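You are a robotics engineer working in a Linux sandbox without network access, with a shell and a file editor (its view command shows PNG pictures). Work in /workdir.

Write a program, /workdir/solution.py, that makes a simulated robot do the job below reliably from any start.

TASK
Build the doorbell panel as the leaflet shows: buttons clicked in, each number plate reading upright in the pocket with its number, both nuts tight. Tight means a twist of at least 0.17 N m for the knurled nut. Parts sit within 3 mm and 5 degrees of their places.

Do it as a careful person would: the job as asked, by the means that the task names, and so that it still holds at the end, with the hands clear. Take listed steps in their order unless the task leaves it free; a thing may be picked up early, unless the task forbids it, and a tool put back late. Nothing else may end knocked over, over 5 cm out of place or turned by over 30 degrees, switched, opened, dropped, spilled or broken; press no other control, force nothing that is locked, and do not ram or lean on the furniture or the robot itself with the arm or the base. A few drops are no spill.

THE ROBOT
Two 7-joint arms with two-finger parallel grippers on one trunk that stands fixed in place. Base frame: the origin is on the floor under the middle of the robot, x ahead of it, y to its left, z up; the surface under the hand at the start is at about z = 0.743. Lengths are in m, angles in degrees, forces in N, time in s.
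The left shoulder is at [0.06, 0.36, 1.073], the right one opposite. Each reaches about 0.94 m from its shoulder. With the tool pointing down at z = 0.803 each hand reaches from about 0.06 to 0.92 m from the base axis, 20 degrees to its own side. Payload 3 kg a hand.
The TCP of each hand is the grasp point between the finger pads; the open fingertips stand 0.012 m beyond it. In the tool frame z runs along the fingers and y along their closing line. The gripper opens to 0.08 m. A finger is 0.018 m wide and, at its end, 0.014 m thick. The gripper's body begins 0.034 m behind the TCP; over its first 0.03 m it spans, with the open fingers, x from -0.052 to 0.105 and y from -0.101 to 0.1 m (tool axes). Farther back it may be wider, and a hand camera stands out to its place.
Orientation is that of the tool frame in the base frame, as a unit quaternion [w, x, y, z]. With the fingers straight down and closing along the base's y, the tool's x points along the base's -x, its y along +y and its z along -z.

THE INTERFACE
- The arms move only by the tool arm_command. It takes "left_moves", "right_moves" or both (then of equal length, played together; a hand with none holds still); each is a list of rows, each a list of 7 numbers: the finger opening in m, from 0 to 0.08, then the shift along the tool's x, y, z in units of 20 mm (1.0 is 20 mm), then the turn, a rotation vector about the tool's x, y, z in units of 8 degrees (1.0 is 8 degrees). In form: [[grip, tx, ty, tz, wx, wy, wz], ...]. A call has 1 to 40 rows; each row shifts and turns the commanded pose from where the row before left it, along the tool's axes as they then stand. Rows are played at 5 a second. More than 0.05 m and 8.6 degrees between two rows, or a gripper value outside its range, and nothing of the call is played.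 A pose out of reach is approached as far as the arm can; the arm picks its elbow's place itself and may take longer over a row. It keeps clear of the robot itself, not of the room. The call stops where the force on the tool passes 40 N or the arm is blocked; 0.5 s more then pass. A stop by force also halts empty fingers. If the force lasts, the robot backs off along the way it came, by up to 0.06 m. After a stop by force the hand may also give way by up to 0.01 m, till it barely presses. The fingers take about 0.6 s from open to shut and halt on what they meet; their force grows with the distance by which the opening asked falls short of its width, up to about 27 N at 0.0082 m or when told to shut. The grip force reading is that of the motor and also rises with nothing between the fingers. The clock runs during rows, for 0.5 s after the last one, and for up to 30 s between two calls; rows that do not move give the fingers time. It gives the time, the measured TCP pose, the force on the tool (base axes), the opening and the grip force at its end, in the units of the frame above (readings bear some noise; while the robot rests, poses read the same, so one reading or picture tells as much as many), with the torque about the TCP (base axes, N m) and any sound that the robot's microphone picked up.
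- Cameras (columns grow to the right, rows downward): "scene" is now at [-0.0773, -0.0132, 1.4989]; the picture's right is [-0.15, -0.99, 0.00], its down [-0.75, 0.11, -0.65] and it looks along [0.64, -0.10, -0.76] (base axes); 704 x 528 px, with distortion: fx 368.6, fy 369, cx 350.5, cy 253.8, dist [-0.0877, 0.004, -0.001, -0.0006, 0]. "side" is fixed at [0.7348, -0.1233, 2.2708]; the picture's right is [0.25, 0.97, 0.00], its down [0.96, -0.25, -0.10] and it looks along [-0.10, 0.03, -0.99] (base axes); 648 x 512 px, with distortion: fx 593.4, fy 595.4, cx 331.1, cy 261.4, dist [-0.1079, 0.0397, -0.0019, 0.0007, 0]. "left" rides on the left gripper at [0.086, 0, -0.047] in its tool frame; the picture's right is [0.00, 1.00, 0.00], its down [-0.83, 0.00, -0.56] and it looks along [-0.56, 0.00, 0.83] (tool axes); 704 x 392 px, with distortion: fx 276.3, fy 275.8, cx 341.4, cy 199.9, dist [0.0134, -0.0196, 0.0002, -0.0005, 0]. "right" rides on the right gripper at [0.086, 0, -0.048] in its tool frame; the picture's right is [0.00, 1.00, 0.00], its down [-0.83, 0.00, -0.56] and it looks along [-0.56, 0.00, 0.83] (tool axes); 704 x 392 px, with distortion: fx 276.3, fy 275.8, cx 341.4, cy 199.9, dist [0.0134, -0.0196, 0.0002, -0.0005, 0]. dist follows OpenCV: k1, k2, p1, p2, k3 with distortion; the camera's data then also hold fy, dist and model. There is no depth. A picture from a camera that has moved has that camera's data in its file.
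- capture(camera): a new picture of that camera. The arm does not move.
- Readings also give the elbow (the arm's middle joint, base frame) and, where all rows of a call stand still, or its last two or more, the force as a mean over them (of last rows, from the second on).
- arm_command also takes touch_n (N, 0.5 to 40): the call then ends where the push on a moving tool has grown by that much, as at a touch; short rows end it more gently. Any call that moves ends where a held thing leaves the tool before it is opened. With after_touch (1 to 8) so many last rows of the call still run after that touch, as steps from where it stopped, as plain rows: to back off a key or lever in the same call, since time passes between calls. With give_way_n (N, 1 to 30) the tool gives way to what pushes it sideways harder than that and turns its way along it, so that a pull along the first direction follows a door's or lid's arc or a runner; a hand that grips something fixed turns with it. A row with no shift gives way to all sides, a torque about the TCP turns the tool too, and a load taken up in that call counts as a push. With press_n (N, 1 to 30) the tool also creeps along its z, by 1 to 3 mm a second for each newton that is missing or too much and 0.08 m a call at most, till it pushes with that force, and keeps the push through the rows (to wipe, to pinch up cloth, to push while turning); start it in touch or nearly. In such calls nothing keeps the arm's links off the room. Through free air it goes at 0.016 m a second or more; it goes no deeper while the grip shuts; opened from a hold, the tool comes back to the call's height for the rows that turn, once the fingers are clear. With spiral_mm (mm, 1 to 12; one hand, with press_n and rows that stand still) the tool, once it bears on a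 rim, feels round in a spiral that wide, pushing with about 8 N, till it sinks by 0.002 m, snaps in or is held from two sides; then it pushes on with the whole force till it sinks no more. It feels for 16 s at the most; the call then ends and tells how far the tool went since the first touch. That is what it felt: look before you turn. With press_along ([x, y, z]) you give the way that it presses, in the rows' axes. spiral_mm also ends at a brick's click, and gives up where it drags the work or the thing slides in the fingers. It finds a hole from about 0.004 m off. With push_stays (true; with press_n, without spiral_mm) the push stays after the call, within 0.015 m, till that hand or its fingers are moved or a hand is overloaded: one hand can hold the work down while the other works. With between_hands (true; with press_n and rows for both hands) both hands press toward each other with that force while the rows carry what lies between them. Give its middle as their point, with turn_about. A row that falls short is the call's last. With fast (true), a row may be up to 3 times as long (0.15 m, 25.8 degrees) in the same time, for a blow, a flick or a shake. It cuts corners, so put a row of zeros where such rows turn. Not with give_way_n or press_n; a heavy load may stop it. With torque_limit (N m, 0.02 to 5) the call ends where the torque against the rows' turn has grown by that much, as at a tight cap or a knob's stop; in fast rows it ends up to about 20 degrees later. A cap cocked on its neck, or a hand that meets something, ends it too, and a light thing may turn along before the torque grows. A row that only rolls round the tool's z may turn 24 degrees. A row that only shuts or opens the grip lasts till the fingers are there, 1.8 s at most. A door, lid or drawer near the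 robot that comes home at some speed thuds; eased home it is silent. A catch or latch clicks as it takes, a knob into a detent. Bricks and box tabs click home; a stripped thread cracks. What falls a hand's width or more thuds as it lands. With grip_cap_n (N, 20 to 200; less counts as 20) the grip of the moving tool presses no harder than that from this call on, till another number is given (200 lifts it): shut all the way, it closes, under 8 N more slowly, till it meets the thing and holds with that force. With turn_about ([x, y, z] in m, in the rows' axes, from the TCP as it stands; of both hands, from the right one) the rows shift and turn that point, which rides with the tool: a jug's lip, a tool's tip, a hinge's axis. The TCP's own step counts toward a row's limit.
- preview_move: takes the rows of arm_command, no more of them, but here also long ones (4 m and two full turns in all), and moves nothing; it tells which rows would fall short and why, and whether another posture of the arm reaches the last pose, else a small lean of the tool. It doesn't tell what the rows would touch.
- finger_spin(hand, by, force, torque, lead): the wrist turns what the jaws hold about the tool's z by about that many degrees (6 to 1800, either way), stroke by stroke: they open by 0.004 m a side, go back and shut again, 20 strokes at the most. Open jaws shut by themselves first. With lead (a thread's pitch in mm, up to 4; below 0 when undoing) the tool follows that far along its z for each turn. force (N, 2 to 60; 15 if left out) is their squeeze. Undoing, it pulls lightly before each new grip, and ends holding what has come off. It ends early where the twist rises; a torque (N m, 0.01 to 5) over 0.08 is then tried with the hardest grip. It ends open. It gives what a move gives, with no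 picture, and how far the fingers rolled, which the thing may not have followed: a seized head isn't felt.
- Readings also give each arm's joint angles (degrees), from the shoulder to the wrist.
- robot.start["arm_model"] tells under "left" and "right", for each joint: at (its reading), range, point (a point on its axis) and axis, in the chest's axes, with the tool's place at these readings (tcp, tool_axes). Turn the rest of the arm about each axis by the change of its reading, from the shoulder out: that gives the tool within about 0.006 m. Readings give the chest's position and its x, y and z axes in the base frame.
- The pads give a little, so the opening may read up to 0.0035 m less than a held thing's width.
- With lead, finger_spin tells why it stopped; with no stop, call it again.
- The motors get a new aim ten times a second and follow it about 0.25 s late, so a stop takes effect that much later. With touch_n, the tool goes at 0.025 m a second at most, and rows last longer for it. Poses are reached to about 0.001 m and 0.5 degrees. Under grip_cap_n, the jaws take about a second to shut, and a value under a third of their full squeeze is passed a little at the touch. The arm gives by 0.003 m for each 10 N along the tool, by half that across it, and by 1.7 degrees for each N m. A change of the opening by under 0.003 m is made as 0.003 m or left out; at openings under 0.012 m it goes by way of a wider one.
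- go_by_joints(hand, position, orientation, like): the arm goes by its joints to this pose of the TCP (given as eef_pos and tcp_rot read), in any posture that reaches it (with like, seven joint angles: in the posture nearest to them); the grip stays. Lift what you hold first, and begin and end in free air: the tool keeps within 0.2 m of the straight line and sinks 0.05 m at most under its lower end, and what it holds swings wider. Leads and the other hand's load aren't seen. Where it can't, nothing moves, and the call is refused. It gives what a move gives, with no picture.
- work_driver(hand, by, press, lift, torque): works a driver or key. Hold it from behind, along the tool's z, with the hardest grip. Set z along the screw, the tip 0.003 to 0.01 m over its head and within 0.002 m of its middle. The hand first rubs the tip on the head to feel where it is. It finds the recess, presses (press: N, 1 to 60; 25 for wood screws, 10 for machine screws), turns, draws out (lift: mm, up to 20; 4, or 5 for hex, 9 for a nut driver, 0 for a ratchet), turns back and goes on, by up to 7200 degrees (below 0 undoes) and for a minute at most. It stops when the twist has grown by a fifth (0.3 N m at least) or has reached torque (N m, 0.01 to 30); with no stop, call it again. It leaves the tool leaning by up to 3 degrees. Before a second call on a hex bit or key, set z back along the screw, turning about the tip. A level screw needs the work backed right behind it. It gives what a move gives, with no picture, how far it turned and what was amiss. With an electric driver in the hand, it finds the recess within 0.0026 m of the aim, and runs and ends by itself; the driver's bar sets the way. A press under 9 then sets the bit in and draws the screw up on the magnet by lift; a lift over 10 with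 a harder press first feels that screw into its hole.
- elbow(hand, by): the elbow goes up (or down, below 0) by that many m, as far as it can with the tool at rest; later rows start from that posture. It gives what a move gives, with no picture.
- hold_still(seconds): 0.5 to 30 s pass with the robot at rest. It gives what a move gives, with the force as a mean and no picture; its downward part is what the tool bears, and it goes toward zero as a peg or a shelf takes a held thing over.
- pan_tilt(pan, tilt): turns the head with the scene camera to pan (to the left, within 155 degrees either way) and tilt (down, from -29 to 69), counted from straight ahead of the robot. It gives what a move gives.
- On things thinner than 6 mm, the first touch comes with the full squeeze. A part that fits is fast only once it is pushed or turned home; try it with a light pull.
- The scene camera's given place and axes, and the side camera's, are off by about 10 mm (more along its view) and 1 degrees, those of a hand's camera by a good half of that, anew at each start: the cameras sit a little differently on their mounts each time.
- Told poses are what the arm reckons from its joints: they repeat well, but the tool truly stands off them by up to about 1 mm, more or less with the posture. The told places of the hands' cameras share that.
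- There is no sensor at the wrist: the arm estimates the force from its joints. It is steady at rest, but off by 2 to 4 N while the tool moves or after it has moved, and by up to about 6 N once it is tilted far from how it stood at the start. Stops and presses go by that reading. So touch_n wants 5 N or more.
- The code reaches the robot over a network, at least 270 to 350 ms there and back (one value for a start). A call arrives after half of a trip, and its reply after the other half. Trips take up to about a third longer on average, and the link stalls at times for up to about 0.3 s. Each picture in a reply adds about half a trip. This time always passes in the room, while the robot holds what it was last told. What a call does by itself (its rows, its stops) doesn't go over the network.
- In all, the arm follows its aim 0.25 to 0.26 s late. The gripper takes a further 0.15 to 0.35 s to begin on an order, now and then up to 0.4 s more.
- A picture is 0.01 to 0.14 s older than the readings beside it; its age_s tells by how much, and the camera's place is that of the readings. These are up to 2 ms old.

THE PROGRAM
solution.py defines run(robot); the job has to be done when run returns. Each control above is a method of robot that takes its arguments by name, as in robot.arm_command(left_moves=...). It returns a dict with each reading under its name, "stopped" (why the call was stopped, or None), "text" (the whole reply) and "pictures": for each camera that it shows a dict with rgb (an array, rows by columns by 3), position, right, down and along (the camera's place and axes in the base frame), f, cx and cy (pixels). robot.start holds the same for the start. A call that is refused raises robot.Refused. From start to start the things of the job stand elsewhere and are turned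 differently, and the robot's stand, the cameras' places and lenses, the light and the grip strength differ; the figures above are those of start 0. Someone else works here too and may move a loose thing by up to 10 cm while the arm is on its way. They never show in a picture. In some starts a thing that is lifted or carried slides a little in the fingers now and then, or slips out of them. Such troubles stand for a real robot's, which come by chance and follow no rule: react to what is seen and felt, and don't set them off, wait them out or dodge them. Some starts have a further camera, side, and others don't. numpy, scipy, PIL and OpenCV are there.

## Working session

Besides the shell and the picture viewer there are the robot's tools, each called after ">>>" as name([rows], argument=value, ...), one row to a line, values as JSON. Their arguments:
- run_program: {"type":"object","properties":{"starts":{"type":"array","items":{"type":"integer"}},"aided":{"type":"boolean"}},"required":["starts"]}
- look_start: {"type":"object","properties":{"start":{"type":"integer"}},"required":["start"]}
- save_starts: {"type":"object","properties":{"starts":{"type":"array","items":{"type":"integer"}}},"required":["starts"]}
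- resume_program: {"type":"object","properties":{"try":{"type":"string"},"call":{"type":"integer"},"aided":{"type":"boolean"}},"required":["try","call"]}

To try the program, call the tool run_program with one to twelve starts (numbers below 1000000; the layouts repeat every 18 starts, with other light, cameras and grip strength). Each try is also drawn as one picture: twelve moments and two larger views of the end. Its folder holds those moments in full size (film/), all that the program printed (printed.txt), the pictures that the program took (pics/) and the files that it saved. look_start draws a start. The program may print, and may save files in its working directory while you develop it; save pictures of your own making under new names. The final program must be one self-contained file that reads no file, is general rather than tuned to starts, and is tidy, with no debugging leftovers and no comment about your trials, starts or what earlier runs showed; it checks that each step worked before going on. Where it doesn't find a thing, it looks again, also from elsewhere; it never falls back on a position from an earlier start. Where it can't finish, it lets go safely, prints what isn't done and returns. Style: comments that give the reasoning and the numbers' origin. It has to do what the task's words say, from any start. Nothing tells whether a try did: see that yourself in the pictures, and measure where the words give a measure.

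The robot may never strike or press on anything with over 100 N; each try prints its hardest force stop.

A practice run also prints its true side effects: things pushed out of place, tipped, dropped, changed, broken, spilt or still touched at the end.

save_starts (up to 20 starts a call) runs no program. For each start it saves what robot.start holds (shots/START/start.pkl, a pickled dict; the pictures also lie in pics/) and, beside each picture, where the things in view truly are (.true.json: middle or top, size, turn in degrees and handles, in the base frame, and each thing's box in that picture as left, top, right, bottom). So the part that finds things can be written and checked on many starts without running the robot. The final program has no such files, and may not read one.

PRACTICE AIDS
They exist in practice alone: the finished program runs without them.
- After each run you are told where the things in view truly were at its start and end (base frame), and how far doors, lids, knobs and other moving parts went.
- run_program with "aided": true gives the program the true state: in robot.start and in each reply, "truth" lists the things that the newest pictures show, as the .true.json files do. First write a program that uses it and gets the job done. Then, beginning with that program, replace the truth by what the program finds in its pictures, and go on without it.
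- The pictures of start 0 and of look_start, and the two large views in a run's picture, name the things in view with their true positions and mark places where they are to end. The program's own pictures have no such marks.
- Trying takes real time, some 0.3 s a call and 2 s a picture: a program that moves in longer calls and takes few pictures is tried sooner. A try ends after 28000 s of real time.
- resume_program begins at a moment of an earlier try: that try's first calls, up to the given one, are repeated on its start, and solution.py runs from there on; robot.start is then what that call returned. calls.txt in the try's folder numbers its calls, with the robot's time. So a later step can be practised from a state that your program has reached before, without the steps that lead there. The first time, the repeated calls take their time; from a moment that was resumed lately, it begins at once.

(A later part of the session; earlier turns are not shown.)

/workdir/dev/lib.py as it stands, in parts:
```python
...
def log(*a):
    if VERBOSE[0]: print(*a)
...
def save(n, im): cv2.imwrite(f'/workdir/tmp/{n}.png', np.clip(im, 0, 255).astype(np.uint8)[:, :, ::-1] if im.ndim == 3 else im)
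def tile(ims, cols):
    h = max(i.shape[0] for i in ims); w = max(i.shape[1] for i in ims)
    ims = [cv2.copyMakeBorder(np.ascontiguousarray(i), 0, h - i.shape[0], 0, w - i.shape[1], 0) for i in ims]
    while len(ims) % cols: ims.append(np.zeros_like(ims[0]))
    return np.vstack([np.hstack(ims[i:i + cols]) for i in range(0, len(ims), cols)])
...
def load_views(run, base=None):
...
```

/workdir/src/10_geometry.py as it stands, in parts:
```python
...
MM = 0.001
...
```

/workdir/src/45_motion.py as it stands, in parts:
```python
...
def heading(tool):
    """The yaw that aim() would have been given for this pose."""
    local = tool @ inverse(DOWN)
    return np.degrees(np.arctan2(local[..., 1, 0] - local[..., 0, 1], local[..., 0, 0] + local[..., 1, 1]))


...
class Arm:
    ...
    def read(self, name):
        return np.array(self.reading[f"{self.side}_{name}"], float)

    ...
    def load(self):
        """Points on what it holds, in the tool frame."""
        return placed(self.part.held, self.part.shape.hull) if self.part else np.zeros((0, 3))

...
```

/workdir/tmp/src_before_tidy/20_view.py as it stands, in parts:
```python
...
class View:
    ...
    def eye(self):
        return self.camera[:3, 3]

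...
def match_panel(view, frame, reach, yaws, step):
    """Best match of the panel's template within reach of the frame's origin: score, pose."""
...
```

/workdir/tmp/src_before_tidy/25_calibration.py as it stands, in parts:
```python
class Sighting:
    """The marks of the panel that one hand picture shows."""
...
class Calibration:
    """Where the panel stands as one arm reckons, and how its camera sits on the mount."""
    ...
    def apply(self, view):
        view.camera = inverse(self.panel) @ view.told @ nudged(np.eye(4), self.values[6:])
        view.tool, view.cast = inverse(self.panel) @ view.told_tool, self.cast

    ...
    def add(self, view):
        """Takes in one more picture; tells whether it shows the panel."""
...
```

```bash
cd /workdir && cat src/25_calibration.py; sed -n '/^\[31 /,/^\[72 /p' runs/043_start604/trace.txt | cut -c1-200
```

```text
class Sighting:
    """The marks of the panel that one hand picture shows."""

    def __init__(self, view, panel):
        self.view = view
        self.numbers, self.digits = find_digits(view, panel)
        self.rim, self.rim_pixels, self.rim_normals = find_outline(view, panel)

    def misses(self):
        """In pixels, for the camera as the view now has it."""
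        digits = self.view.project(DIGITS[self.numbers]) - self.digits
        rim = np.sum((self.view.project(self.rim) - self.rim_pixels) * self.rim_normals, 1)
        return np.r_[digits.ravel(), 0.5 * rim]


class Calibration:
    """Where the panel stands as one arm reckons, and how its camera sits on the mount."""

    # What each value may be off by: the panel's place and turn (it lies level), and the
    # camera's place and turn (after the robot's description).
    SPREAD = np.r_[[0.05] * 3, np.radians([0.05, 0.05, 10]), [5 * MM, 5 * MM, 10 * MM], np.radians([0.7] * 3)]
    PIXEL_NOISE = 0.4

    def __init__(self, panel):
        self.seed = self.panel = panel
        self.values = np.zeros(len(self.SPREAD))
        self.sightings = []
        self.cast = np.zeros(2)

    def apply(self, view):
        view.camera = inverse(self.panel) @ view.told @ nudged(np.eye(4), self.values[6:])
        view.tool, view.cast = inverse(self.panel) @ view.told_tool, self.cast

    def misses(self, scaled):
        self.values = scaled * self.SPREAD
        self.panel = nudged(self.seed, self.values[:6])
        for sighting in self.sightings:
            self.apply(sighting.view)
        return np.concatenate([scaled] + [each.misses() / self.PIXEL_NOISE for each in self.sightings])

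    def solve(self):
        start = self.values / self.SPREAD
        self.misses(start + least_squares(lambda step: self.misses(start + step), 0 * start, loss="soft_l1").x)

    def add(self, view):
        """Takes in one more picture; tells whether it shows the panel."""
        reach, yaws = (0.2, [0]) if self.sightings else (0.25, np.arange(-9, 9.1, 1.5))
        panel = match_panel(view, np.eye(4), reach, yaws, 2 * MM)[1]
        earlier = self.sightings
        # The second pass finds the marks anew, from where the first one expects them.
        for guess in (panel, np.eye(4)):
            sighting = Sighting(view, guess)
            self.sightings = earlier + [sighting]
            self.solve()
        if len(sighting.numbers) >= 4 and np.median(np.abs(sighting.misses())) < 1:
            self.cast = colour_cast([each.view for each in self.sightings])
            return True
        self.sightings = earlier
        self.solve()
        return False


[31 56s] leaflet [0.0839 0.2054 0.9964 0.0851]
[32 60s]     arm_command {'right_moves': 14} [0.3991, -0.3911, 1.0245] F [-1.5, -0.3, -0.7] gap 0.08 0.1 q [3, -35, -8, 159, -6, 56, 4] | 
[33 64s]     arm_command {'left_moves': 14} [0.686, -0.0084, 0.9552] F [-2.3, -0.5, -1.0] gap 0.08 0.1 q [8, 49, 33, 67, -19, 77, 45] | 
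[35 66s]     arm_command {'left_moves': 4} [0.7122, -0.0042, 0.8842] F [-1.6, 0.3, -1.3] gap 0.08 0.0 q [13, 64, 30, 48, -18, 84, 41] | 
[37 70s]     arm_command {'left_moves': 10} [0.7123, 0.0047, 0.8834] F [-0.5, -0.7, -1.0] gap 0.08 0.1 q [0, 63, 43, 61, -20, 75, -4] | 
[39 73s]     arm_command {'left_moves': 10} [0.6758, -0.0504, 0.8601] F [-1.1, -0.4, -1.4] gap 0.08 0.0 q [13, 60, 37, 64, -40, 74, -32] | 
[41 76s]     arm_command {'left_moves': 7} [0.6574, -0.0665, 0.905] F [0.0, -0.1, -0.5] gap 0.08 0.0 q [23, 58, 33, 60, -49, 86, -46] | 
[43 83s]     arm_command {'left_moves': 25} [0.7216, 0.0323, 0.8692] F [-0.3, -0.1, -0.6] gap 0.08 0.0 q [8, 67, 27, 47, 2, 85, 68] | 
[45 86s]     arm_command {'left_moves': 6} [0.694, 0.003, 0.8907] F [-0.9, -0.2, -0.6] gap 0.08 0.0 q [16, 48, 18, 74, -10, 65, 85] | 
[47 89s]     arm_command {'left_moves': 10} [0.6637, 0.0434, 0.8503] F [-1.6, -0.2, -0.3] gap 0.08 0.1 q [9, 37, 18, 105, 13, 30, 109] | 
[49 92s]     arm_command {'left_moves': 4} [0.6625, 0.0692, 0.8939] F [-0.7, -0.6, 0.9] gap 0.08 0.0 q [-9, 34, 34, 111, 30, 28, 89] | 
[51 96s]     arm_command {'left_moves': 16} [0.6862, 0.1783, 0.9133] F [-2.0, -0.2, -1.5] gap 0.08 0.1 q [-9, 40, 30, 88, -13, 71, 30] | 
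[53 100s]     arm_command {'left_moves': 7} [0.7138, -0.0047, 0.8485] F [-1.6, -1.5, -0.1] gap 0.08 0.0 q [13, 61, 26, 59, -18, 72, 42] | 
[55 102s]     arm_command {'left_moves': 6} [0.7, -0.1467, 0.915] F [-0.6, 0.1, -1.4] gap 0.08 0.2 q [20, 64, 32, 50, -15, 64, 47] | 
[57 105s]     go_by_joints {'hand': 'left'} [0.7003, -0.1476, 0.9144] F [-1.0, 0.3, -0.7] gap 0.08 0.1 q [28, 62, 16, 48, 1, 64, 42] | 
[58 106s]     go_by_joints {'hand': 'left'} [0.6998, -0.1476, 0.9134] F [-1.2, 0.1, -0.3] gap 0.08 0.0 q [35, 61, 1, 48, 15, 65, 37] | 
[59 111s]     arm_command {'left_moves': 20} [0.633, 0.0433, 0.8498] F [-1.2, 0.2, 0.3] gap 0.08 0.0 q [33, 32, 0, 115, 65, 11, 97] | 
[61 121s]     arm_command {'left_moves': 40} [0.6133, 0.0286, 0.8978] F [-0.9, -0.2, 0.3] gap 0.08 0.1 q [12, 26, 15, 120, -63, 11, -114] | 
[62 122s]     arm_command {'left_moves': 4} [0.6146, 0.029, 0.9005] F [-0.5, -0.2, 0.6] gap 0.08 0.1 q [-1, 28, 26, 121, -56, 6, -139] | 
[64 125s]     arm_command {'left_moves': 6} [0.6038, -0.0058, 0.8705] F [-1.0, 0.0, 0.0] gap 0.08 0.1 q [25, 29, 8, 115, -64, 18, -94] | 
[66 129s]     arm_command {'left_moves': 12} [0.6499, -0.0572, 0.8601] F [-1.5, -0.5, -0.2] gap 0.08 0.1 q [33, 49, 9, 75, -29, 65, -59] | 
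[68 132s]     arm_command {'left_moves': 6} [0.6239, -0.06, 0.8994] F [-1.1, -0.4, -0.6] gap 0.08 0.1 q [37, 39, 7, 89, -42, 60, -66] | 
[70 135s]     arm_command {'left_moves': 7} [0.5945, -0.0318, 0.8573] F [-0.8, -0.3, -0.8] gap 0.08 0.0 q [39, 32, 1, 110, -71, 35, -64] | 
[71 135s] calibrated left 0 [ 0. -0.  0. -0. -0. -0.  0.  0.  0. -0. -0.  0.]
[72 142s]     arm_command {'left_moves': 28} [0.394, 0.4181, 1.0239] F [-2.0, -0.1, -0.8] gap 0.08 0.0 q [2, -36, -12, 159, -8, 56, 7] | 
```

```bash
cd /workdir && cat dev/lib.py; cat dev/ed.py
```

```text
"""Loads the sources for offline work."""
import glob, pickle, json, os, sys, time
for _f in sorted(glob.glob('/workdir/src/*.py')): exec(compile(open(_f).read(), _f, 'exec'))
np.set_printoptions(precision=3, suppress=True, linewidth=200)
VERBOSE = [False]
def log(*a):
    if VERBOSE[0]: print(*a)
def keep(*a): pass
def chaos(*a): pass
def read_log(run):
    f = open(f'/workdir/runs/{run}/log.pkl', 'rb'); out = []
    while True:
        try: out.append(pickle.load(f))
        except EOFError: return out
def decoded(o):
    if isinstance(o, dict) and o.get('pictures'):
        o = dict(o); o['pictures'] = {n: dict(p, rgb=cv2.imdecode(np.frombuffer(p['rgb'], np.uint8), 1)) if isinstance(p['rgb'], bytes) else p for n, p in o['pictures'].items()}
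    return o
def save(n, im): cv2.imwrite(f'/workdir/tmp/{n}.png', np.clip(im, 0, 255).astype(np.uint8)[:, :, ::-1] if im.ndim == 3 else im)
def tile(ims, cols):
    h = max(i.shape[0] for i in ims); w = max(i.shape[1] for i in ims)
    ims = [cv2.copyMakeBorder(np.ascontiguousarray(i), 0, h - i.shape[0], 0, w - i.shape[1], 0) for i in ims]
    while len(ims) % cols: ims.append(np.zeros_like(ims[0]))
    return np.vstack([np.hstack(ims[i:i + cols]) for i in range(0, len(ims), cols)])
def label(im, t, y=12):
    im = np.ascontiguousarray(im); cv2.putText(im, t, (3, y), 0, 0.42, (0, 0, 0), 3); cv2.putText(im, t, (3, y), 0, 0.42, (255, 255, 0), 1); return im
class Refused(Exception): pass
class DryRobot:
    """Follows rows exactly; for checking plans without the simulator."""
    Refused = Refused
    def __init__(s, start):
        s.start = pickle.load(open(f'/workdir/shots/{start}/start.pkl', 'rb')); s.state = {k: v for k, v in s.start.items() if k != 'pictures'}
        s.kin = {n: Kinematics(s.start, n) for n in ('left', 'right')}; s.t = 0
    def arm_command(s, **k):
        n = 'left' if 'left_moves' in k else 'right'; st = s.state = dict(s.state)
        T = pose(st[n + '_eef_pos'], Rotation.from_quat(np.roll(st[n + '_tcp_rot'], -1)).as_matrix())
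        path = []
        for r in np.array(k[n + '_moves']):
            assert length(r[1:4]) <= 2.5 and length(r[4:]) * 8 <= 8.6, r
            T = T @ pose(r[1:4] * .02, Rotation.from_rotvec(np.radians(r[4:] * 8)).as_matrix()); s.t += .2; path.append(T)
        s.t += .8; s.calls = getattr(s, 'calls', 0) + 1
        st[n + '_eef_pos'] = T[:3, 3]; st[n + '_tcp_rot'] = np.roll(Rotation.from_matrix(T[:3, :3]).as_quat(), 1); st[n + '_joint angles'] = s.kin[n].follow(np.array(st[n + '_joint angles']), np.array(path))[0][-1]
        return st
    def go_by_joints(s, hand, position, orientation, like):
        s.state = dict(s.state); s.state[hand + '_joint angles'] = np.array(like); s.t += 1.5; s.postures = getattr(s, 'postures', 0) + 1; return s.state
GATHER = ['010_start0'] + [f'011_start{s}' for s in (1, 2, 3, 4, 6, 7, 8, 9, 10, 11, 14, 16)] + ['009_start13']
def load_views(run, base=None):
    L = read_log(run); st = last = L[0][2]; views = []
    if base: st = pickle.load(open(f'/workdir/runs/{base}/log.pkl', 'rb'))[2]
    for i, (n, k, o) in enumerate(L):
        if n == 'capture' and k['camera'] in ('left', 'right'):
            s = k['camera']; v = View(decoded(o)['pictures'][s]); v.side = s; v.index = i
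            v.joints = np.array(last[s + '_joint angles']); v.gap = last[s + '_finger_gap']
            t0 = pose(st[s + '_eef_pos'], Rotation.from_quat(np.roll(st[s + '_tcp_rot'], -1)).as_matrix())
            v.told_tool = v.told @ inverse(inverse(t0) @ View(st['pictures'][s]).told)
            v.read_tool = pose(last[s + '_eef_pos'], Rotation.from_quat(np.roll(last[s + '_tcp_rot'], -1)).as_matrix())
            views.append(v)
        if isinstance(o, dict) and 'left_eef_pos' in o: last = o
    return st, views
def gathered(run):
    st, views = load_views(run); d = pickle.load(open(f'/workdir/runs/{run}/prep.pkl', 'rb'))
    for v, (c, t, k) in zip(views, d['cams']): v.camera, v.tool, v.calib = c, t, k
    for side in ('left', 'right'):
        vs = [v for v in views if v.side == side]
        if vs:
            c = colour_cast(vs[:10])
            for v in vs: v.cast = c
    return views, d['truth']
def later_views(run, base):
    st, views = load_views(run, base); d = pickle.load(open(f'/workdir/runs/{base}/prep.pkl', 'rb'))
    casts = {v.side: v.cast for v in gathered(base)[0]}
    for v in views:
        c = Calibration(d['cal'][v.side][0]); c.values = d['cal'][v.side][1]; c.apply(v); v.cast = casts[v.side]
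    return views, d['truth']
def crop(v, p, half, size=300, draw=None):
    """A virtual camera turned toward p, showing +-half metres."""
    p = np.array(p, float); z = unit(p - v.eye); x = unit(np.cross(z, v.camera[:3, 1])); y = np.cross(z, x)
    g = np.linspace(-half, half, size); P = p + g[None, :, None] * x + g[:, None, None] * y
    im = np.ascontiguousarray(sample(v.rgb, v.project(P), cv2.INTER_CUBIC))
    for pts, col in (draw or []):
        r = pts - v.eye; r = r * (length(p - v.eye) / (r @ z))[:, None]
        for a, b in zip((r @ x / half + 1) * (size - 1) / 2, (r @ y / half + 1) * (size - 1) / 2): cv2.circle(im, (int(a * 8), int(b * 8)), 5, col, -1, cv2.LINE_AA, 3)
    return im

PAL = np.array([(60,60,90),(110,120,110),(255,255,160),(255,255,255),(190,190,190),(0,0,0),(255,0,0),(255,140,0),(200,180,0),(0,200,0),(0,200,200),(0,0,255),(150,0,220),(255,130,200)], np.uint8)

def culprit(arm, joints, reached=None):
    if reached is not None and not reached.all(): return 'unreached at %d/%d %s' % (np.argmin(reached), len(reached), joints[np.argmin(reached)].round())
    c, r = arm.spheres(joints); o, sz = arm.other.spheres(arm.other.read('joint angles')); large = sz > .02
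    opts = {'other': (length(c[:, :, None] - o[large]) - sz[large] - .06).min(2) - r, 'room': arm.room.clearance(c) - r + 1e-6}
    for i, (lo, hi) in enumerate(FURNITURE): opts['box%d' % i] = box_distance(c, lo, hi) - r
    k = min(opts, key=lambda k: opts[k].min()); i, j = np.unravel_index(np.argmin(opts[k]), opts[k].shape)
    return '%s %.3f row %d/%d sphere %d at %s' % (k, opts[k].min(), i, len(joints), j, c[i, j].round(2))

def kept(run, tags=None):
    """The records of keep(), with their views rebuilt."""
    L = [e for e in read_log(run) if not isinstance(e[2], str)]; f = open(f'/workdir/runs/{run}/keep.pkl', 'rb'); out = []; SH = {s.name: s for s in KIT}
    P = {a['side']: a['panel'] for a in pickle.load(open(glob.glob(f'/workdir/runs/{run}/state_*.pkl')[0], 'rb'))['arms']}
    while True:
        try: r = pickle.load(f)
        except EOFError: return out
        if tags and r['tag'] not in tags: continue
        vs = []
        for d in r['views']:
            n, k, o = L[d['n']]; v = View(decoded(o)['pictures'][k['camera']]); v.side = k['camera']; v.truth = o.get('truth')
            v.camera, v.tool, v.gap, v.cast, v.n = d['camera'], d['tool'], d['gap'], d['cast'], d['n']; v.panel = P[v.side]; vs.append(v)
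        out.append(dict(r, views=vs, shape=SH[r['name']], run=run))
def outline(shape, frame, v):
    return placed(frame, shape.visible_edges(placed(inverse(frame), v.eye[None])[0])[0])
def inventory_at(run, step):
    st = pickle.load(open(f'/workdir/runs/{run}/state_{step}.pkl', 'rb')); SH = {s.name: s for s in KIT}
    room = Room(); room.leaflet = st['leaflet']; inv = Inventory(room)
    inv.loose, inv.fitted = ([Part(SH[n], f) for n, f, _ in st[k]] for k in ('loose', 'fitted')); return inv
def job_at(run, step):
    """A dry job in the state of a checkpoint."""
    S = pickle.load(open(f'/workdir/runs/{run}/state_{step}.pkl', 'rb')); r = DryRobot(0); r.start = S['start'] or pickle.load(open(f'/workdir/runs/{run}/log.pkl', 'rb'))[2]
    r.kin = {n: Kinematics(r.start, n) for n in ('left', 'right')}; job = Job(r); job.inventory = inventory_at(run, step); job.room = job.inventory.room; job.room.margin = .015
    arms = [Arm(r, a['side'], job.room, a['panel']) for a in S['arms']]; arms[0].other, arms[1].other = arms[1], arms[0]
    for arm, a in zip(arms, S['arms']): arm.rest, arm.ready, arm.reading, arm.commanded = a['rest'], a['ready'], a['reading'], a['commanded']
    job.arms = [a for a in arms if a.ready]; return job
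"""Small editing helpers: F(path) opens, rep(a,b) replaces, cut(a,b,new) replaces from a up to b."""
import atexit
_cur=[None,None]
def _flush():
    if _cur[0]: open(_cur[0],'w').write(_cur[1])
atexit.register(_flush)
def F(p):
    import glob
    _flush(); p=(glob.glob('/workdir/src/'+p+'*') or ['/workdir/'+p])[0]; _cur[:]=[p,open(p).read()]
def rep(a,b,n=1):
    assert _cur[1].count(a)==n,(a,_cur[1].count(a)); _cur[1]=_cur[1].replace(a,b)
def cut(a,b,new):
    s=_cur[1]; i=s.index(a); j=s.index(b,i) if b else len(s); _cur[1]=s[:i]+new+s[j:]
```

```bash
cd /workdir && cat src/20_view.py && cat > /tmp/c1.py <<'E'
exec(open('/workdir/dev/lib.py').read())
run='043_start604'
st,views=load_views(run)
S=pickle.load(open(f'/workdir/runs/{run}/state_0.pkl','rb'))
P=S['arms'][0]['panel']
vs=[v for v in views if v.side=='left'][:18]
ims=[]
for v in vs:
    c=Calibration(P); c.apply(v)
    sc,panel=match_panel(v,np.eye(4),.25,np.arange(-9,9.1,1.5),2*MM)
    s=Sighting(v,panel)
    ok=c.add(v)
    print(v.index,'score %.2f'%sc,panel[:3,3]*1000,'%.1f'%heading(panel),'digits',s.numbers,'rim',len(s.rim),ok)
    ims.append(v.rgb)
save('a',tile(ims[:4],2))
E
python3 /tmp/c1.py
```

```text
# ======================================================================================
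# Pictures
# ======================================================================================

def sample(image, pixels, interpolation=cv2.INTER_LINEAR):
    """The image's values at an array of pixel positions of any shape."""
    flat = pixels.reshape(-1, 2).astype(np.float32)
    count = len(flat)
    block = np.zeros((count // 1024 + 1, 1024, 2), np.float32)  # remap limits each side
    block.reshape(-1, 2)[:count] = flat
    values = cv2.remap(image, block, None, interpolation, borderMode=cv2.BORDER_CONSTANT)
    return values.reshape(-1, *image.shape[2:])[:count].reshape(pixels.shape[:-1] + image.shape[2:])


def blurred(image, pixels):
    return cv2.GaussianBlur(image.astype(np.float32), (0, 0), pixels)


def plane(low, high, step, z=0.0):
    """A level raster of points: rows run along y, columns along x."""
    x, y = np.meshgrid(np.arange(low[0], high[0] + step / 2, step),
                       np.arange(low[1], high[1] + step / 2, step))
    return np.stack([x, y, np.full_like(x, z)], -1)


def finger_blocks(gap):
    """Corners (tool frame) of each finger's pad and of the slanted stem behind it."""
    pad = [(0, TIP), (FINGER_THICKNESS, TIP), (0, -7 * MM), (FINGER_THICKNESS, -7 * MM)]
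    stem = [(9 * MM, -5 * MM), (16 * MM, -5 * MM), (16 * MM, -24 * MM), (27 * MM, -24 * MM)]
    return [np.array([[x, side * (gap / 2 + y), z] for y, z in outline
                      for x in (-FINGER_HALF_WIDTH, FINGER_HALF_WIDTH)])
            for side in (-1, 1) for outline in (pad, stem)]


class View:
    """One picture and the camera that took it."""

    def __init__(self, picture):
        self.rgb = np.asarray(picture["rgb"], np.uint8)
        axes = np.array([picture["right"], picture["down"], picture["along"]]).T
        self.told = pose(picture["position"], Rotation.from_matrix(axes).as_matrix())
        self.camera = self.told
        self.focal = np.array([picture["f"], picture.get("fy", picture["f"])])
        self.centre = np.array([picture["cx"], picture["cy"]]) - 0.5  # told from the corner
        self.distortion = np.array(picture.get("dist", np.zeros(5)), float)
        self.told_tool = self.tool = self.gap = self.cast = None  # known for a hand's picture
        self._usable = self._slopes = None

    @property
    def eye(self):
        return self.camera[:3, 3]

    def project(self, points):
        local = (points - self.eye) @ self.camera[:3, :3]
        depth = np.maximum(local[..., 2], 1e-4)
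        x, y = local[..., 0] / depth, local[..., 1] / depth
        # The lens model folds back beyond the picture's corners, so it is frozen there.
        r2 = np.minimum(x * x + y * y, 2.6)
        k1, k2, p1, p2, k3 = self.distortion
        gain = 1 + r2 * (k1 + r2 * (k2 + r2 * k3)) + np.clip(2 * (p1 * y + p2 * x), -0.1, 0.1)
        return (np.stack([x * gain + p2 * r2, y * gain + p1 * r2], -1)
                * self.focal + self.centre)

    def rays(self, pixels):
        wanted = (pixels - self.centre) / self.focal
        flat = cv2.undistortPoints(wanted.reshape(-1, 1, 2), np.eye(3), self.distortion)
        flat = flat.reshape(pixels.shape)
        return unit(rotated(self.camera, np.concatenate([flat, np.ones_like(flat[..., :1])], -1)))

    def on_level(self, rays, z):
        """Where the rays meet the level z."""
        return self.eye + rays * ((z - self.eye[2]) / np.minimum(rays[..., 2], -1e-3))[..., None]

    @property
    def usable(self):
        """Mask of the pixels that show neither the border nor the hand's own fingers."""
        if self._usable is None:
            self._usable = np.zeros(self.rgb.shape[:2], np.uint8)
            self._usable[3:-3, 3:-3] = 1
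            if self.tool is not None:
                for block in finger_blocks(self.gap):
                    self.paint(self._usable, placed(self.tool, block), 0, margin=3)
        return self._usable

    def paint(self, mask, points, value, margin=0):
        """Fills the outline of a convex body in a mask."""
        pixels = np.clip(self.project(points), -3000, 3000)
        hull = cv2.convexHull(np.round(pixels).astype(np.int32))
        cv2.fillConvexPoly(mask, hull, value)
        if margin:
            cv2.polylines(mask, [hull], True, value, 2 * margin)

    def sees(self, points):
        return sample(self.usable, self.project(points), cv2.INTER_NEAREST) > 0

    def colours(self, points):
        return sample(self.rgb, self.project(points)).astype(np.float32)

    def label_map(self):
        return label_pixels(self)

    def labels(self, points):
        return sample(self.label_map, self.project(points), cv2.INTER_NEAREST)

    def blank(self, part):
        """Takes a part's own colours out of the labels. What lies on it in other colours stays."""
        outline = np.zeros_like(self.usable)
        corners = placed(part.frame, part.shape.hull)
        if self.sees(corners).any():
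            self.paint(outline, corners, 1, margin=2)
            self.label_map[(outline > 0) & (part.shape.evidence.max(0) > 0)[self.label_map]] = 0

    @property
    def slopes(self):
        """Gradients of log colour across and down (times 10000), which don't depend on the light."""
        if self._slopes is None:
            logs = np.log(blurred(self.rgb, 0.8) + 20)
            self._slopes = [cv2.Sobel(logs, cv2.CV_32F, dx, 1 - dx, scale=1e4 / 8).astype(np.int16)
                            for dx in (1, 0)]
        return self._slopes

    def across(self, points, tangents):
        """Pixels of points on edges, and the unit normals of those edges in the picture."""
        pixels = self.project(points)
        along = unit(self.project(points + 0.2 * MM * tangents) - pixels)
        return pixels, np.stack([-along[..., 1], along[..., 0]], -1)

    def contrast(self, pixels, normals):
        """The colour gradient along the normals, less what runs across them."""
        gx, gy = (sample(g, pixels) * np.float32(1e-4) for g in self.slopes)
        nx, ny = normals[..., :1].astype(np.float32), normals[..., 1:].astype(np.float32)
        return np.maximum(length(gx * nx + gy * ny) - length(gx * ny - gy * nx), 0)

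    def snap(self, pixels, normals, reach):
        """Moves expected edge pixels along their normals onto the nearest strong edge.

        Returns the new pixels and their contrast.
        """
        steps = np.arange(-reach - 0.5, reach + 0.6, 0.5)
        line = pixels[:, None] + steps[:, None] * normals[:, None]
        strength = self.contrast(line, normals[:, None])
        peaks = (strength[:, 1:-1] >= strength[:, :-2]) & (strength[:, 1:-1] > strength[:, 2:])
        strength, steps = strength[:, 1:-1] * peaks, steps[1:-1]
        best = np.argmax(np.sqrt(strength) * np.exp(-(steps / reach) ** 2), 1)
        # The lens blurs in linear light: only there is the steepest point the true edge.
        near = steps[best][:, None] + np.arange(-2.0, 2.1, 0.25)
        line = pixels[:, None] + near[..., None] * normals[:, None]
        light = sample(self.rgb.astype(np.float32), line, cv2.INTER_CUBIC) ** 2
        slope = length(light[:, 2:] - light[:, :-2])
        weight = np.maximum(slope - 0.7 * slope.max(1, keepdims=True), 0) + 1e-6
        offset = np.sum(weight * near[:, 1:-1], 1) / weight.sum(1)
        return pixels + offset[:, None] * normals, strength[np.arange(len(best)), best]


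# ======================================================================================
# Finding the back panel, and calibrating a hand on it
# ======================================================================================

PANEL_RIM = 20 * MM  # of mat around the panel that is part of its template


def panel_template(step):
    """Brightness and greenness of the empty panel, seen from above."""
    points = plane(-PANEL_HALF - PANEL_RIM, PANEL_HALF + PANEL_RIM, step)
    on_mat = ~inside(points, [-PANEL_HALF, PANEL_HALF])
    bright = 0.45 * on_mat + 0.45 * (length(points[..., :2] - SPEAKER_WELL) < 23 * MM)
    for pocket, socket in zip(POCKETS, SOCKETS):
        for half, gain in (((23 * MM, 11 * MM), 0.4), ((4 * MM, 7 * MM), 0.45)):
            bright += gain * inside(points, [pocket - half, pocket + half])
        bright += 0.5 * (length(points[..., :2] - socket) < 4 * MM)
    return blurred(np.dstack([bright, 0.45 * on_mat]), 1)


def match_panel(view, frame, reach, yaws, step):
    """Best match of the panel's template within reach of the frame's origin: score, pose."""
    template = panel_template(step)
    points = placed(frame, plane((-reach, -reach), (reach, reach), step))
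    seen = view.sees(points)
    if not seen.any():
        return 0.0, frame
    logs = np.log(view.colours(points) + 10)
    green = np.clip(2 * logs[..., 1] - logs[..., 0] - logs[..., 2], 0, 0.6)
    picture = np.dstack([logs.mean(2), green])
    blank = np.median(picture[seen], 0)
    picture[~seen] = blank
    middle = (len(picture) - 1) / 2
    best = 0.0, frame
    for yaw in yaws:
        spin = cv2.getRotationMatrix2D((middle, middle), float(yaw), 1)
        level = cv2.warpAffine(picture, spin, picture.shape[:2], borderValue=blank.tolist())
        scores = cv2.matchTemplate(level, template, cv2.TM_CCOEFF_NORMED)
        # A blank area correlates with anything, so half the template's contrast is asked.
        power = cv2.matchTemplate(level, template, cv2.TM_CCOEFF)
        scores[power < 0.4 * template.var((0, 1)).sum() * template[..., 0].size] = 0
        _, score, _, corner = cv2.minMaxLoc(scores)
        if score > best[0]:
            x, y = (np.array(corner) - middle) * step + PANEL_HALF + PANEL_RIM
            best = score, frame @ turn(Z, yaw) @ shift(x, y)
    return best


def find_digits(view, panel):
    """Numbers and pixels of the centroids of the pockets' digits that the view shows."""
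    window = plane((-9 * MM, -10 * MM), (9 * MM, 10 * MM), 0.25 * MM)
    numbers, pixels = [], []
    for number, centre in enumerate(DIGITS):
        for _ in range(4):
            points = placed(panel, centre + window)
            grey = view.colours(points).min(2)
            dark, light = np.percentile(grey, [35, 97])
            ink = np.clip(2 * (grey - dark) / (light - dark + 1e-6) - 0.5, 0, 1) + 1e-9
            centre = centre + np.tensordot(ink, window, 2) / ink.sum()
        cut_off = max(ink[[0, -1]].max(), ink[:, [0, -1]].max()) > 0.3
        # The pocket's rim hides part of a digit that is seen too much aslant.
        sight = rotated(inverse(panel), view.eye - points[0, 0])
        steep = abs(sight[0]) < 2.5 * sight[2] and abs(sight[1]) < 0.75 * sight[2]
        if light > 1.3 * dark and steep and not cut_off and view.sees(points).all():
            numbers.append(number)
            pixels.append(view.project(placed(panel, centre[None]))[0])
    return numbers, np.reshape(pixels, (-1, 2))


def find_outline(view, panel):
    """Points on the panel's top edges that stand against the mat: points, pixels, normals."""
    share = np.linspace(-0.9, 0.9, 8)
    outward = np.repeat([X, -X, Y, -Y], len(share), 0)
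    tangents = np.cross(Z, outward)
    points = (outward + np.tile(share, 4)[:, None] * tangents) * [*PANEL_HALF, 0]
    there = placed(panel, points)
    pixels, normals = view.across(there, rotated(panel, tangents))
    pixels, contrast = view.snap(pixels, normals, 4)
    wall_hidden = np.sum((view.eye - there) * rotated(panel, outward), 1) < -10 * MM
    good = view.sees(there) & wall_hidden & (contrast > 0.04)
    return points[good], pixels[good], normals[good]


34 score 0.63 [-8.05 -1.79  0.  ] 0.0 digits [] rim 28 False
36 score 0.60 [-7.997  0.209  0.   ] 0.0 digits [] rim 24 False
38 score 0.42 [-10.   6.   0.] 0.0 digits [] rim 19 False
40 score 0.00 [0. 0. 0.] 0.0 digits [5, 6] rim 5 False
42 score 0.55 [4.208 7.893 0.   ] 0.0 digits [] rim 16 False
44 score 0.00 [0. 0. 0.] 0.0 digits [] rim 0 False
46 score 0.49 [-2.209 -7.945  0.   ] 0.0 digits [] rim 16 False
48 score 0.00 [0. 0. 0.] 0.0 digits [] rim 0 False
50 score 0.53 [-0.157 -5.998  0.   ] 0.0 digits [] rim 16 False
52 score 0.00 [0. 0. 0.] 0.0 digits [] rim 12 False
54 score 0.46 [-6.05  -1.842  0.   ] 0.0 digits [1] rim 9 False
56 score 0.00 [0. 0. 0.] 0.0 digits [] rim 7 False
60 score 0.42 [ 5.841 -6.155  0.   ] 0.0 digits [] rim 13 False
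63 score 0.58 [ 7.84  -6.207  0.   ] 0.0 digits [] rim 22 False
65 score 0.52 [ 9.944 -2.261  0.   ] 0.0 digits [] rim 23 False
67 score 0.46 [3.894 4.103 0.   ] 0.0 digits [6, 7] rim 12 False
69 score 0.62 [8.102 3.789 0.   ] 0.0 digits [] rim 19 False
71 score 0.44 [10. -2.  0.] 0.0 digits [] rim 14 False
```

View /workdir/tmp/a.png

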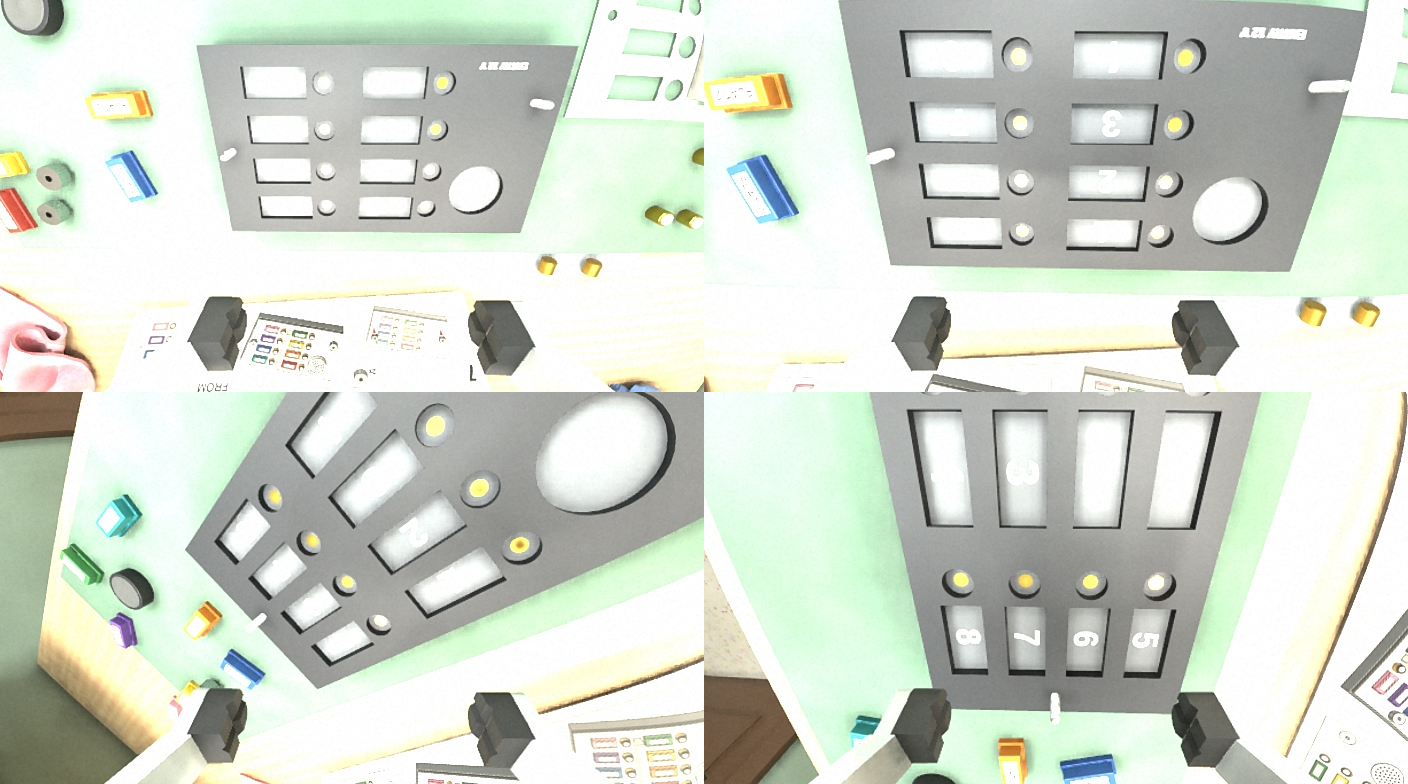

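```bash
cd /workdir && sed -n '/^    def hunt/,/^    # ---- Letting go/p' src/60_job.py; cat src/22_colour.py; cat > /tmp/c2.py <<'E'
exec(open('/workdir/dev/lib.py').read())
rows=[]
seen=set()
for f in glob.glob('/workdir/shots/*/start.pkl')+glob.glob('/workdir/runs/*/log.pkl'):
    n=int(f.split('/')[-2].split('start')[-1])
    if n in seen: continue
    try: st=pickle.load(open(f,'rb'))
    except Exception: continue
    if isinstance(st,tuple): st=st[2]
    if st.get('time_s',1)!=0: continue
    seen.add(n)
    for s in ('left','right'):
        im=np.asarray(st['pictures'][s]['rgb']); g=im.astype(float)
        green=(g[...,1]>1.05*g[...,0])&(g[...,1]>1.05*g[...,2])
        rows.append((n,s,(im.max(2)>=250).mean(),np.median(g.mean(2)),np.median(g[green][:,1]) if green.sum()>500 else -1))
print(len(seen))
rows.sort(key=lambda r:-r[3])
for r in rows[:16]+rows[-8:]: print('%d %s sat %.2f median %.0f mat %.0f'%r)
E
python3 /tmp/c2.py
```

```text
    def hunt(self, shape, near, rounds):
        """Looks for lost parts: around a place first, then everywhere, then from other sides."""
        for _ in range(rounds):
            if not self.inventory.missing(shape):
                return
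            due = np.argsort(length(HUNT - near) + 2 * self.visits)[:3]
            views = self.survey(HUNT[due], (0, 50, -50)[self.visits.min() % 3])
            self.visits[due] += 1
            keep('hunt', Part(shape, pose(near)), views) #dev
            self.inventory.search(views, [HUNT[due].min(0)[:2] - 0.15, HUNT[due].max(0)[:2] + 0.15])
            # What isn't at one of the six nearest places may have fallen on the panel.
            if self.inventory.missing(shape) and shape in BLEND_IN and self.visits.sum() % len(HUNT) == 6:
                lost = Part(shape, np.eye(4))
                if self.spot_on_panel(self.arms[0], lost):
                    self.inventory.loose.append(lost)

    def spot_on_panel(self, arm, part):
        """Looks at the panel from all round for a part that blends in there. Tells whether it was found."""
        views = list(filter(None, [self.look_at(arm, *look) for look in CALIBRATION_LOOKS[:10]]))
        surface = functools.partial(self.inventory.surface, skip=part)
        frame = locate_on_panel(part.shape, views, surface) if views else None
        if frame is not None:
            part.frame = frame
        keep('ring', part, views) #dev
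        return frame is not None

    def track_panel(self, arm):
        """Measures the panel anew by its outline, or by that of the face plate on it."""
        views = list(filter(None, [self.look_at(arm, *look) for look in PANEL_LOOKS]))
        cover = shift(z=FACE_TOP * any(part.shape is FACE_PLATE for part in self.inventory.fitted))
        if views:
            frame = refine(BACK_PANEL, cover @ self.inventory.panel, views, LEVEL, (8, 4, 2.5, 1.5))
            self.inventory.move_panel(shift(z=-frame[2, 3]) @ frame)
            log('PANEL', difference(np.eye(4), frame) * [1000, 1000, 1000, 57, 57, 57]); keep('panel', Part(FACE_PLATE, frame), views) #dev
        self.pusher = None

    # ---- Taking a part ----

    def inspect(self, arm, part):
        """Measures the part and its neighbours from close by; after a trouble, from another side."""
        if part.camouflaged and self.spot_on_panel(arm, part):
            return
        shape, views, surface = part.shape, [], functools.partial(self.inventory.surface, skip=part)
        distance = 0.22 if shape is FACE_PLATE else 0.15
        yaw = arm.easy_heading(part.place) + (0, 25, -25)[self.troubles % 3]
        for turned, pitch, roll in ((0, 15, -20), (0, 15, 20), (-70, -5, 0), (70, -5, 0)):
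            views += filter(None, [self.look_at(arm, part.place, distance, yaw + turned, pitch, roll)])
            for view, other in itertools.product(views[-1:], self.inventory.fitted):
                view.blank(other)
            if len(views) > 1:
                part.frame = locate(shape, part.place, views, surface, 2 if len(views) < 3 else 4)
                goodness = quality(shape, part.frame, views)
                log('inspect', shape.name, len(views), (part.place * 1000).round(1), 'tilt %.0f q %.2f' % (part.tilt, goodness), locate.fits) #dev
                if goodness < POSSIBLE_FIT / 2 or (goodness > SURE_FIT and part.tilt < 1):
                    break
        keep('inspect', part, views) #dev
        if len(views) < 2 or min(quality(shape, part.frame, each) for each in (views, views[-2:])) < GOOD_FIT:
            self.inventory.loose.remove(part)
            self.inventory.refuted.append(part)
            raise Trouble(f"the {shape.name} isn't seen where it was")
        if shape in PLATES:
            reading = legibility(part.frame, views)
            log('legibility', reading) #dev
            part.frame = part.frame @ turn(Z, 180 * (reading < 0))
            if part.tilt < 3 and abs(reading) < 0.25 - 0.1 * self.troubles:
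                raise Trouble(f"the label of {shape.name} can't be read")
        self.inventory.update_around(part, views)

    def choose_move(self, arms, part, seat):
        """The move that brings the part on, or None. Without a seat it goes to a free place."""
        # The hand leans at the seat only where setting the part down for another grasp hasn't helped.
        all_leans = [[0], [-12, 12], [-22, 22]] if part.carries else [[0]]
        # The elbow is straight at a strain of 0.085 m. Well before that, a spinning hand wanders off the nut.
        most_strain = 0.055 if part.shape is NUT else 0.075
        for leans, arm in itertools.product(all_leans, arms if seat is not None else []):
            if arm.strain(seat[:3, 3]) < most_strain or arm is self.nearest_first(seat[:3, 3])[0]:
                move = direct_move(arm, self.inventory, part, seat, leans)
                if move:
                    return move
        return min(filter(None, (staging_move(arm, self.inventory, part) for arm in arms)),
                   key=lambda move: move.cost, default=None)

    def pick(self, part, move):
        arm, shape = move.arm, part.shape
        arm.grip = move.opening
        part.failed_grasps.append(move.grasp)  # unless the arm gets there
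        arm.travel(move.grasp @ shift(z=-APPROACH), move.grasp)
        part.failed_grasps.pop()
        # Someone may have moved it meanwhile. Poor light mustn't stop the job, so the test eases.
        last, easing = [arm.look()], 0.15 * part.troubles
        edges, colours = edge_match(shape, part.frame[None], last)[0], colour_match(shape, part.frame[None], last)[0][0]
        log('last look edge %.2f colour %.2f' % (edges, colours)); keep('last', part, last) #dev
        if edges < (0.25 if shape is FACE_PLATE else 0.4) - easing or (colours < -easing and not part.camouflaged):
            raise Trouble(f"the {shape.name} has been moved")
        self.visits[:] = 0
        for force in (TOUCH + 2, FIRM_TOUCH):
            if not arm.glide(move.grasp, touch_n=force):
                break
        log('at grasp', difference(move.grasp, arm.tool)[:3] * 1000, force) #dev
        if apart(arm.tool, move.grasp)[0] > 2.5 * MM:
            raise Trouble(f"the fingers met something on their way to the {shape.name}")
        part.held = squared(shape, inverse(arm.tool) @ part.frame)
        arm.set_grip(0)
        # The pads give by up to 3.5 mm. For a move across the mat, any hold on the part will do.
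        gap, width = arm.read("finger_gap"), shape.sides[0][1] * MM
        if gap < EMPTY_GAP or ((move.direct or part.camouflaged) and not -6 * MM < gap - width < 4 * MM):
            arm.set_grip(move.opening)
            raise Trouble(f"the fingers didn't close on the {shape.name}")
        self.inventory.loose.remove(part)
        arm.part = part
        arm.rise(0.02)
        chaos(self, arm, move) #dev

    # ---- Letting go of it ----
# ======================================================================================
# Telling materials by colour
# ======================================================================================

# A tint is (log red/green, log blue/green), counted from that of grey. It stays the same in
# light and shade. The figures are medians over hand pictures of each material.
MAT_TINT, WOOD_TINT, TAPE_TINT = np.array([[-0.18, -0.13], [0.17, -0.26], [-0.01, 0.04]])
WOOD_LIGHTER = 0.37  # than the mat, in log brightness
# For each colour: the direction of its tint, the spread of that, and the least strength.
# The strength parts green from the mat, orange from the wood, yellow from a blend of the two.
HUES = {"red": (-12, 15, 0.3), "orange": (-50, 17, 0.45), "yellow": (-86, 19, 0.28), "green": (-139, 18, 0.33),
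        "teal": (-179, 18, 0.24), "blue": (124, 28, 0.2), "purple": (64, 18, 0.2), "pink": (20, 16, 0.18)}
LABELS = ["unseen", "ground", "mixed", "white", "grey", "black", *HUES]


def evidence(**weights):
    """How much each label speaks for a material (1) or against it (-1)."""
    weights = {"unseen": 0, "ground": -1, "mixed": 0.2, "white": 0, "grey": 0, "black": 0, **weights}
    return np.array([weights.get(label, -0.5) for label in LABELS], np.float32)


EVIDENCE = {**{colour: evidence(**{colour: 1}) for colour in HUES},
            "brass": evidence(yellow=1, orange=0.5, mixed=0.3, white=-0.3),
            "white": evidence(white=1, grey=0.8, black=0.3, mixed=0.3),
            "black": evidence(black=1, grey=0.7, white=-0.3),
            "steel": evidence(white=1, grey=1, black=1, mixed=1, ground=-0.6),
            "mirror": evidence(white=1, grey=1, black=1, mixed=1, ground=-0.1),
            "hole": evidence(black=1, mixed=0.5, white=-0.5, ground=0),
            "window": evidence(ground=1, white=-1, grey=-0.5)}


def tints(rgb):
    logs = np.log(rgb + np.float32(8))
    return logs[..., ::2] - logs[..., 1:2]


def colour_cast(views):
    """The tint that a camera gives to grey, from the mat around the panel."""
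    points = plane(-PANEL_HALF - 0.045, PANEL_HALF + 0.045, 5 * MM, MAT_Z)
    points = points[~inside(points, [-PANEL_HALF, PANEL_HALF], 0.02)]
    return np.median(np.concatenate([tints(view.colours(points[view.sees(points)])) for view in views]), 0) - MAT_TINT


def label_pixels(view):
    """For each pixel, its index into LABELS."""
    smooth = blurred(view.rgb, 0.7)
    tint, bright = tints(smooth) - np.float32(view.cast), np.log(smooth.max(2) + 8)
    strength, hue = length(tint), np.degrees(np.arctan2(tint[..., 1], tint[..., 0]))
    size = bright.shape[::-1]

    def enlarged(coarse):
        return cv2.resize(coarse.astype(np.float32), size)

    rays = view.rays(plane((1.5, 1.5), np.array(size) - 2.5, 4)[..., :2])
    high, low = view.on_level(rays, MAT_Z), view.on_level(rays, BENCH_Z)
    mat = (enlarged(inside(high, MAT, 10 * MM)) > 0) & (length(tint - MAT_TINT) < 0.08)
    wood = (enlarged(inside(high, MAT, -3 * MM)) < 1) & (length(tint - WOOD_TINT) < 0.11)

    # Brightness counts against that of the mat in the same light; 4.85 is its usual level.
    level, weight = (blurred(each[::4, ::4], 10)
                     for each in (bright * (mat | wood) - WOOD_LIGHTER * wood, mat | wood))
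    bright -= enlarged((level + 4.85e-3) / (weight + 1e-3))
    tape = (enlarged(inside(low, TAPE, 4 * MM)) > 0) & (length(tint - TAPE_TINT) < 0.06) & (bright < 0.4)

    labels = np.full(bright.shape, LABELS.index("mixed"), np.uint8)
    for name, least in (("black", -9), ("grey", -0.1), ("white", 0.25)):
        labels[(strength < 0.13) & (bright > least)] = LABELS.index(name)
    for name, (direction, spread, least) in HUES.items():
        labels[(strength > least) & (np.abs(wrapped(hue - direction)) < spread)] = LABELS.index(name)
    panel = np.any([inside(view.on_level(rays, z), [-PANEL_HALF, PANEL_HALF], MM) for z in (0, MAT_Z / 2, MAT_Z)], 0)
    printed = inside(view.on_level(rays, FLOOR), [POCKETS[3] - (0.025, 0.012), POCKETS[4] + (0.025, 0.012)])
    printed |= length(view.on_level(rays, FLOOR)[..., :2] - SPEAKER_WELL) < 0.025
    panel = (enlarged(panel) > 0) & (strength < 0.18)
    labels[panel & (enlarged(printed) > 0)] = LABELS.index("unseen")  # white there may be print or a part
    labels[mat | wood | tape | (panel & (bright < 0.25))] = LABELS.index("ground")
    return labels * view.usable * (enlarged(inside(low, BENCH, -6 * MM)) > 0.5)
186
604 left sat 0.69 median 239 mat 249
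47 right sat 0.19 median 161 mat 179
206 right sat 0.22 median 160 mat 185
73 right sat 0.10 median 152 mat 164
245 right sat 0.07 median 150 mat 166
99999 right sat 0.06 median 149 mat 158
225 left sat 0.10 median 148 mat 148
609 right sat 0.07 median 147 mat 161
38 right sat 0.13 median 144 mat 155
61 right sat 0.07 median 143 mat 150
52 right sat 0.01 median 141 mat 156
73 left sat 0.08 median 141 mat 147
69 right sat 0.10 median 140 mat 167
502 right sat 0.04 median 139 mat 152
603 left sat 0.06 median 136 mat 150
243 right sat 0.04 median 136 mat 153
411 left sat 0.00 median 84 mat 83
12 left sat 0.00 median 83 mat 81
513 right sat 0.00 median 83 mat 94
407 right sat 0.00 median 83 mat 90
608 left sat 0.00 median 83 mat 82
601 right sat 0.00 median 81 mat 83
84 left sat 0.00 median 76 mat 84
211 right sat 0.00 median 75 mat 80
```

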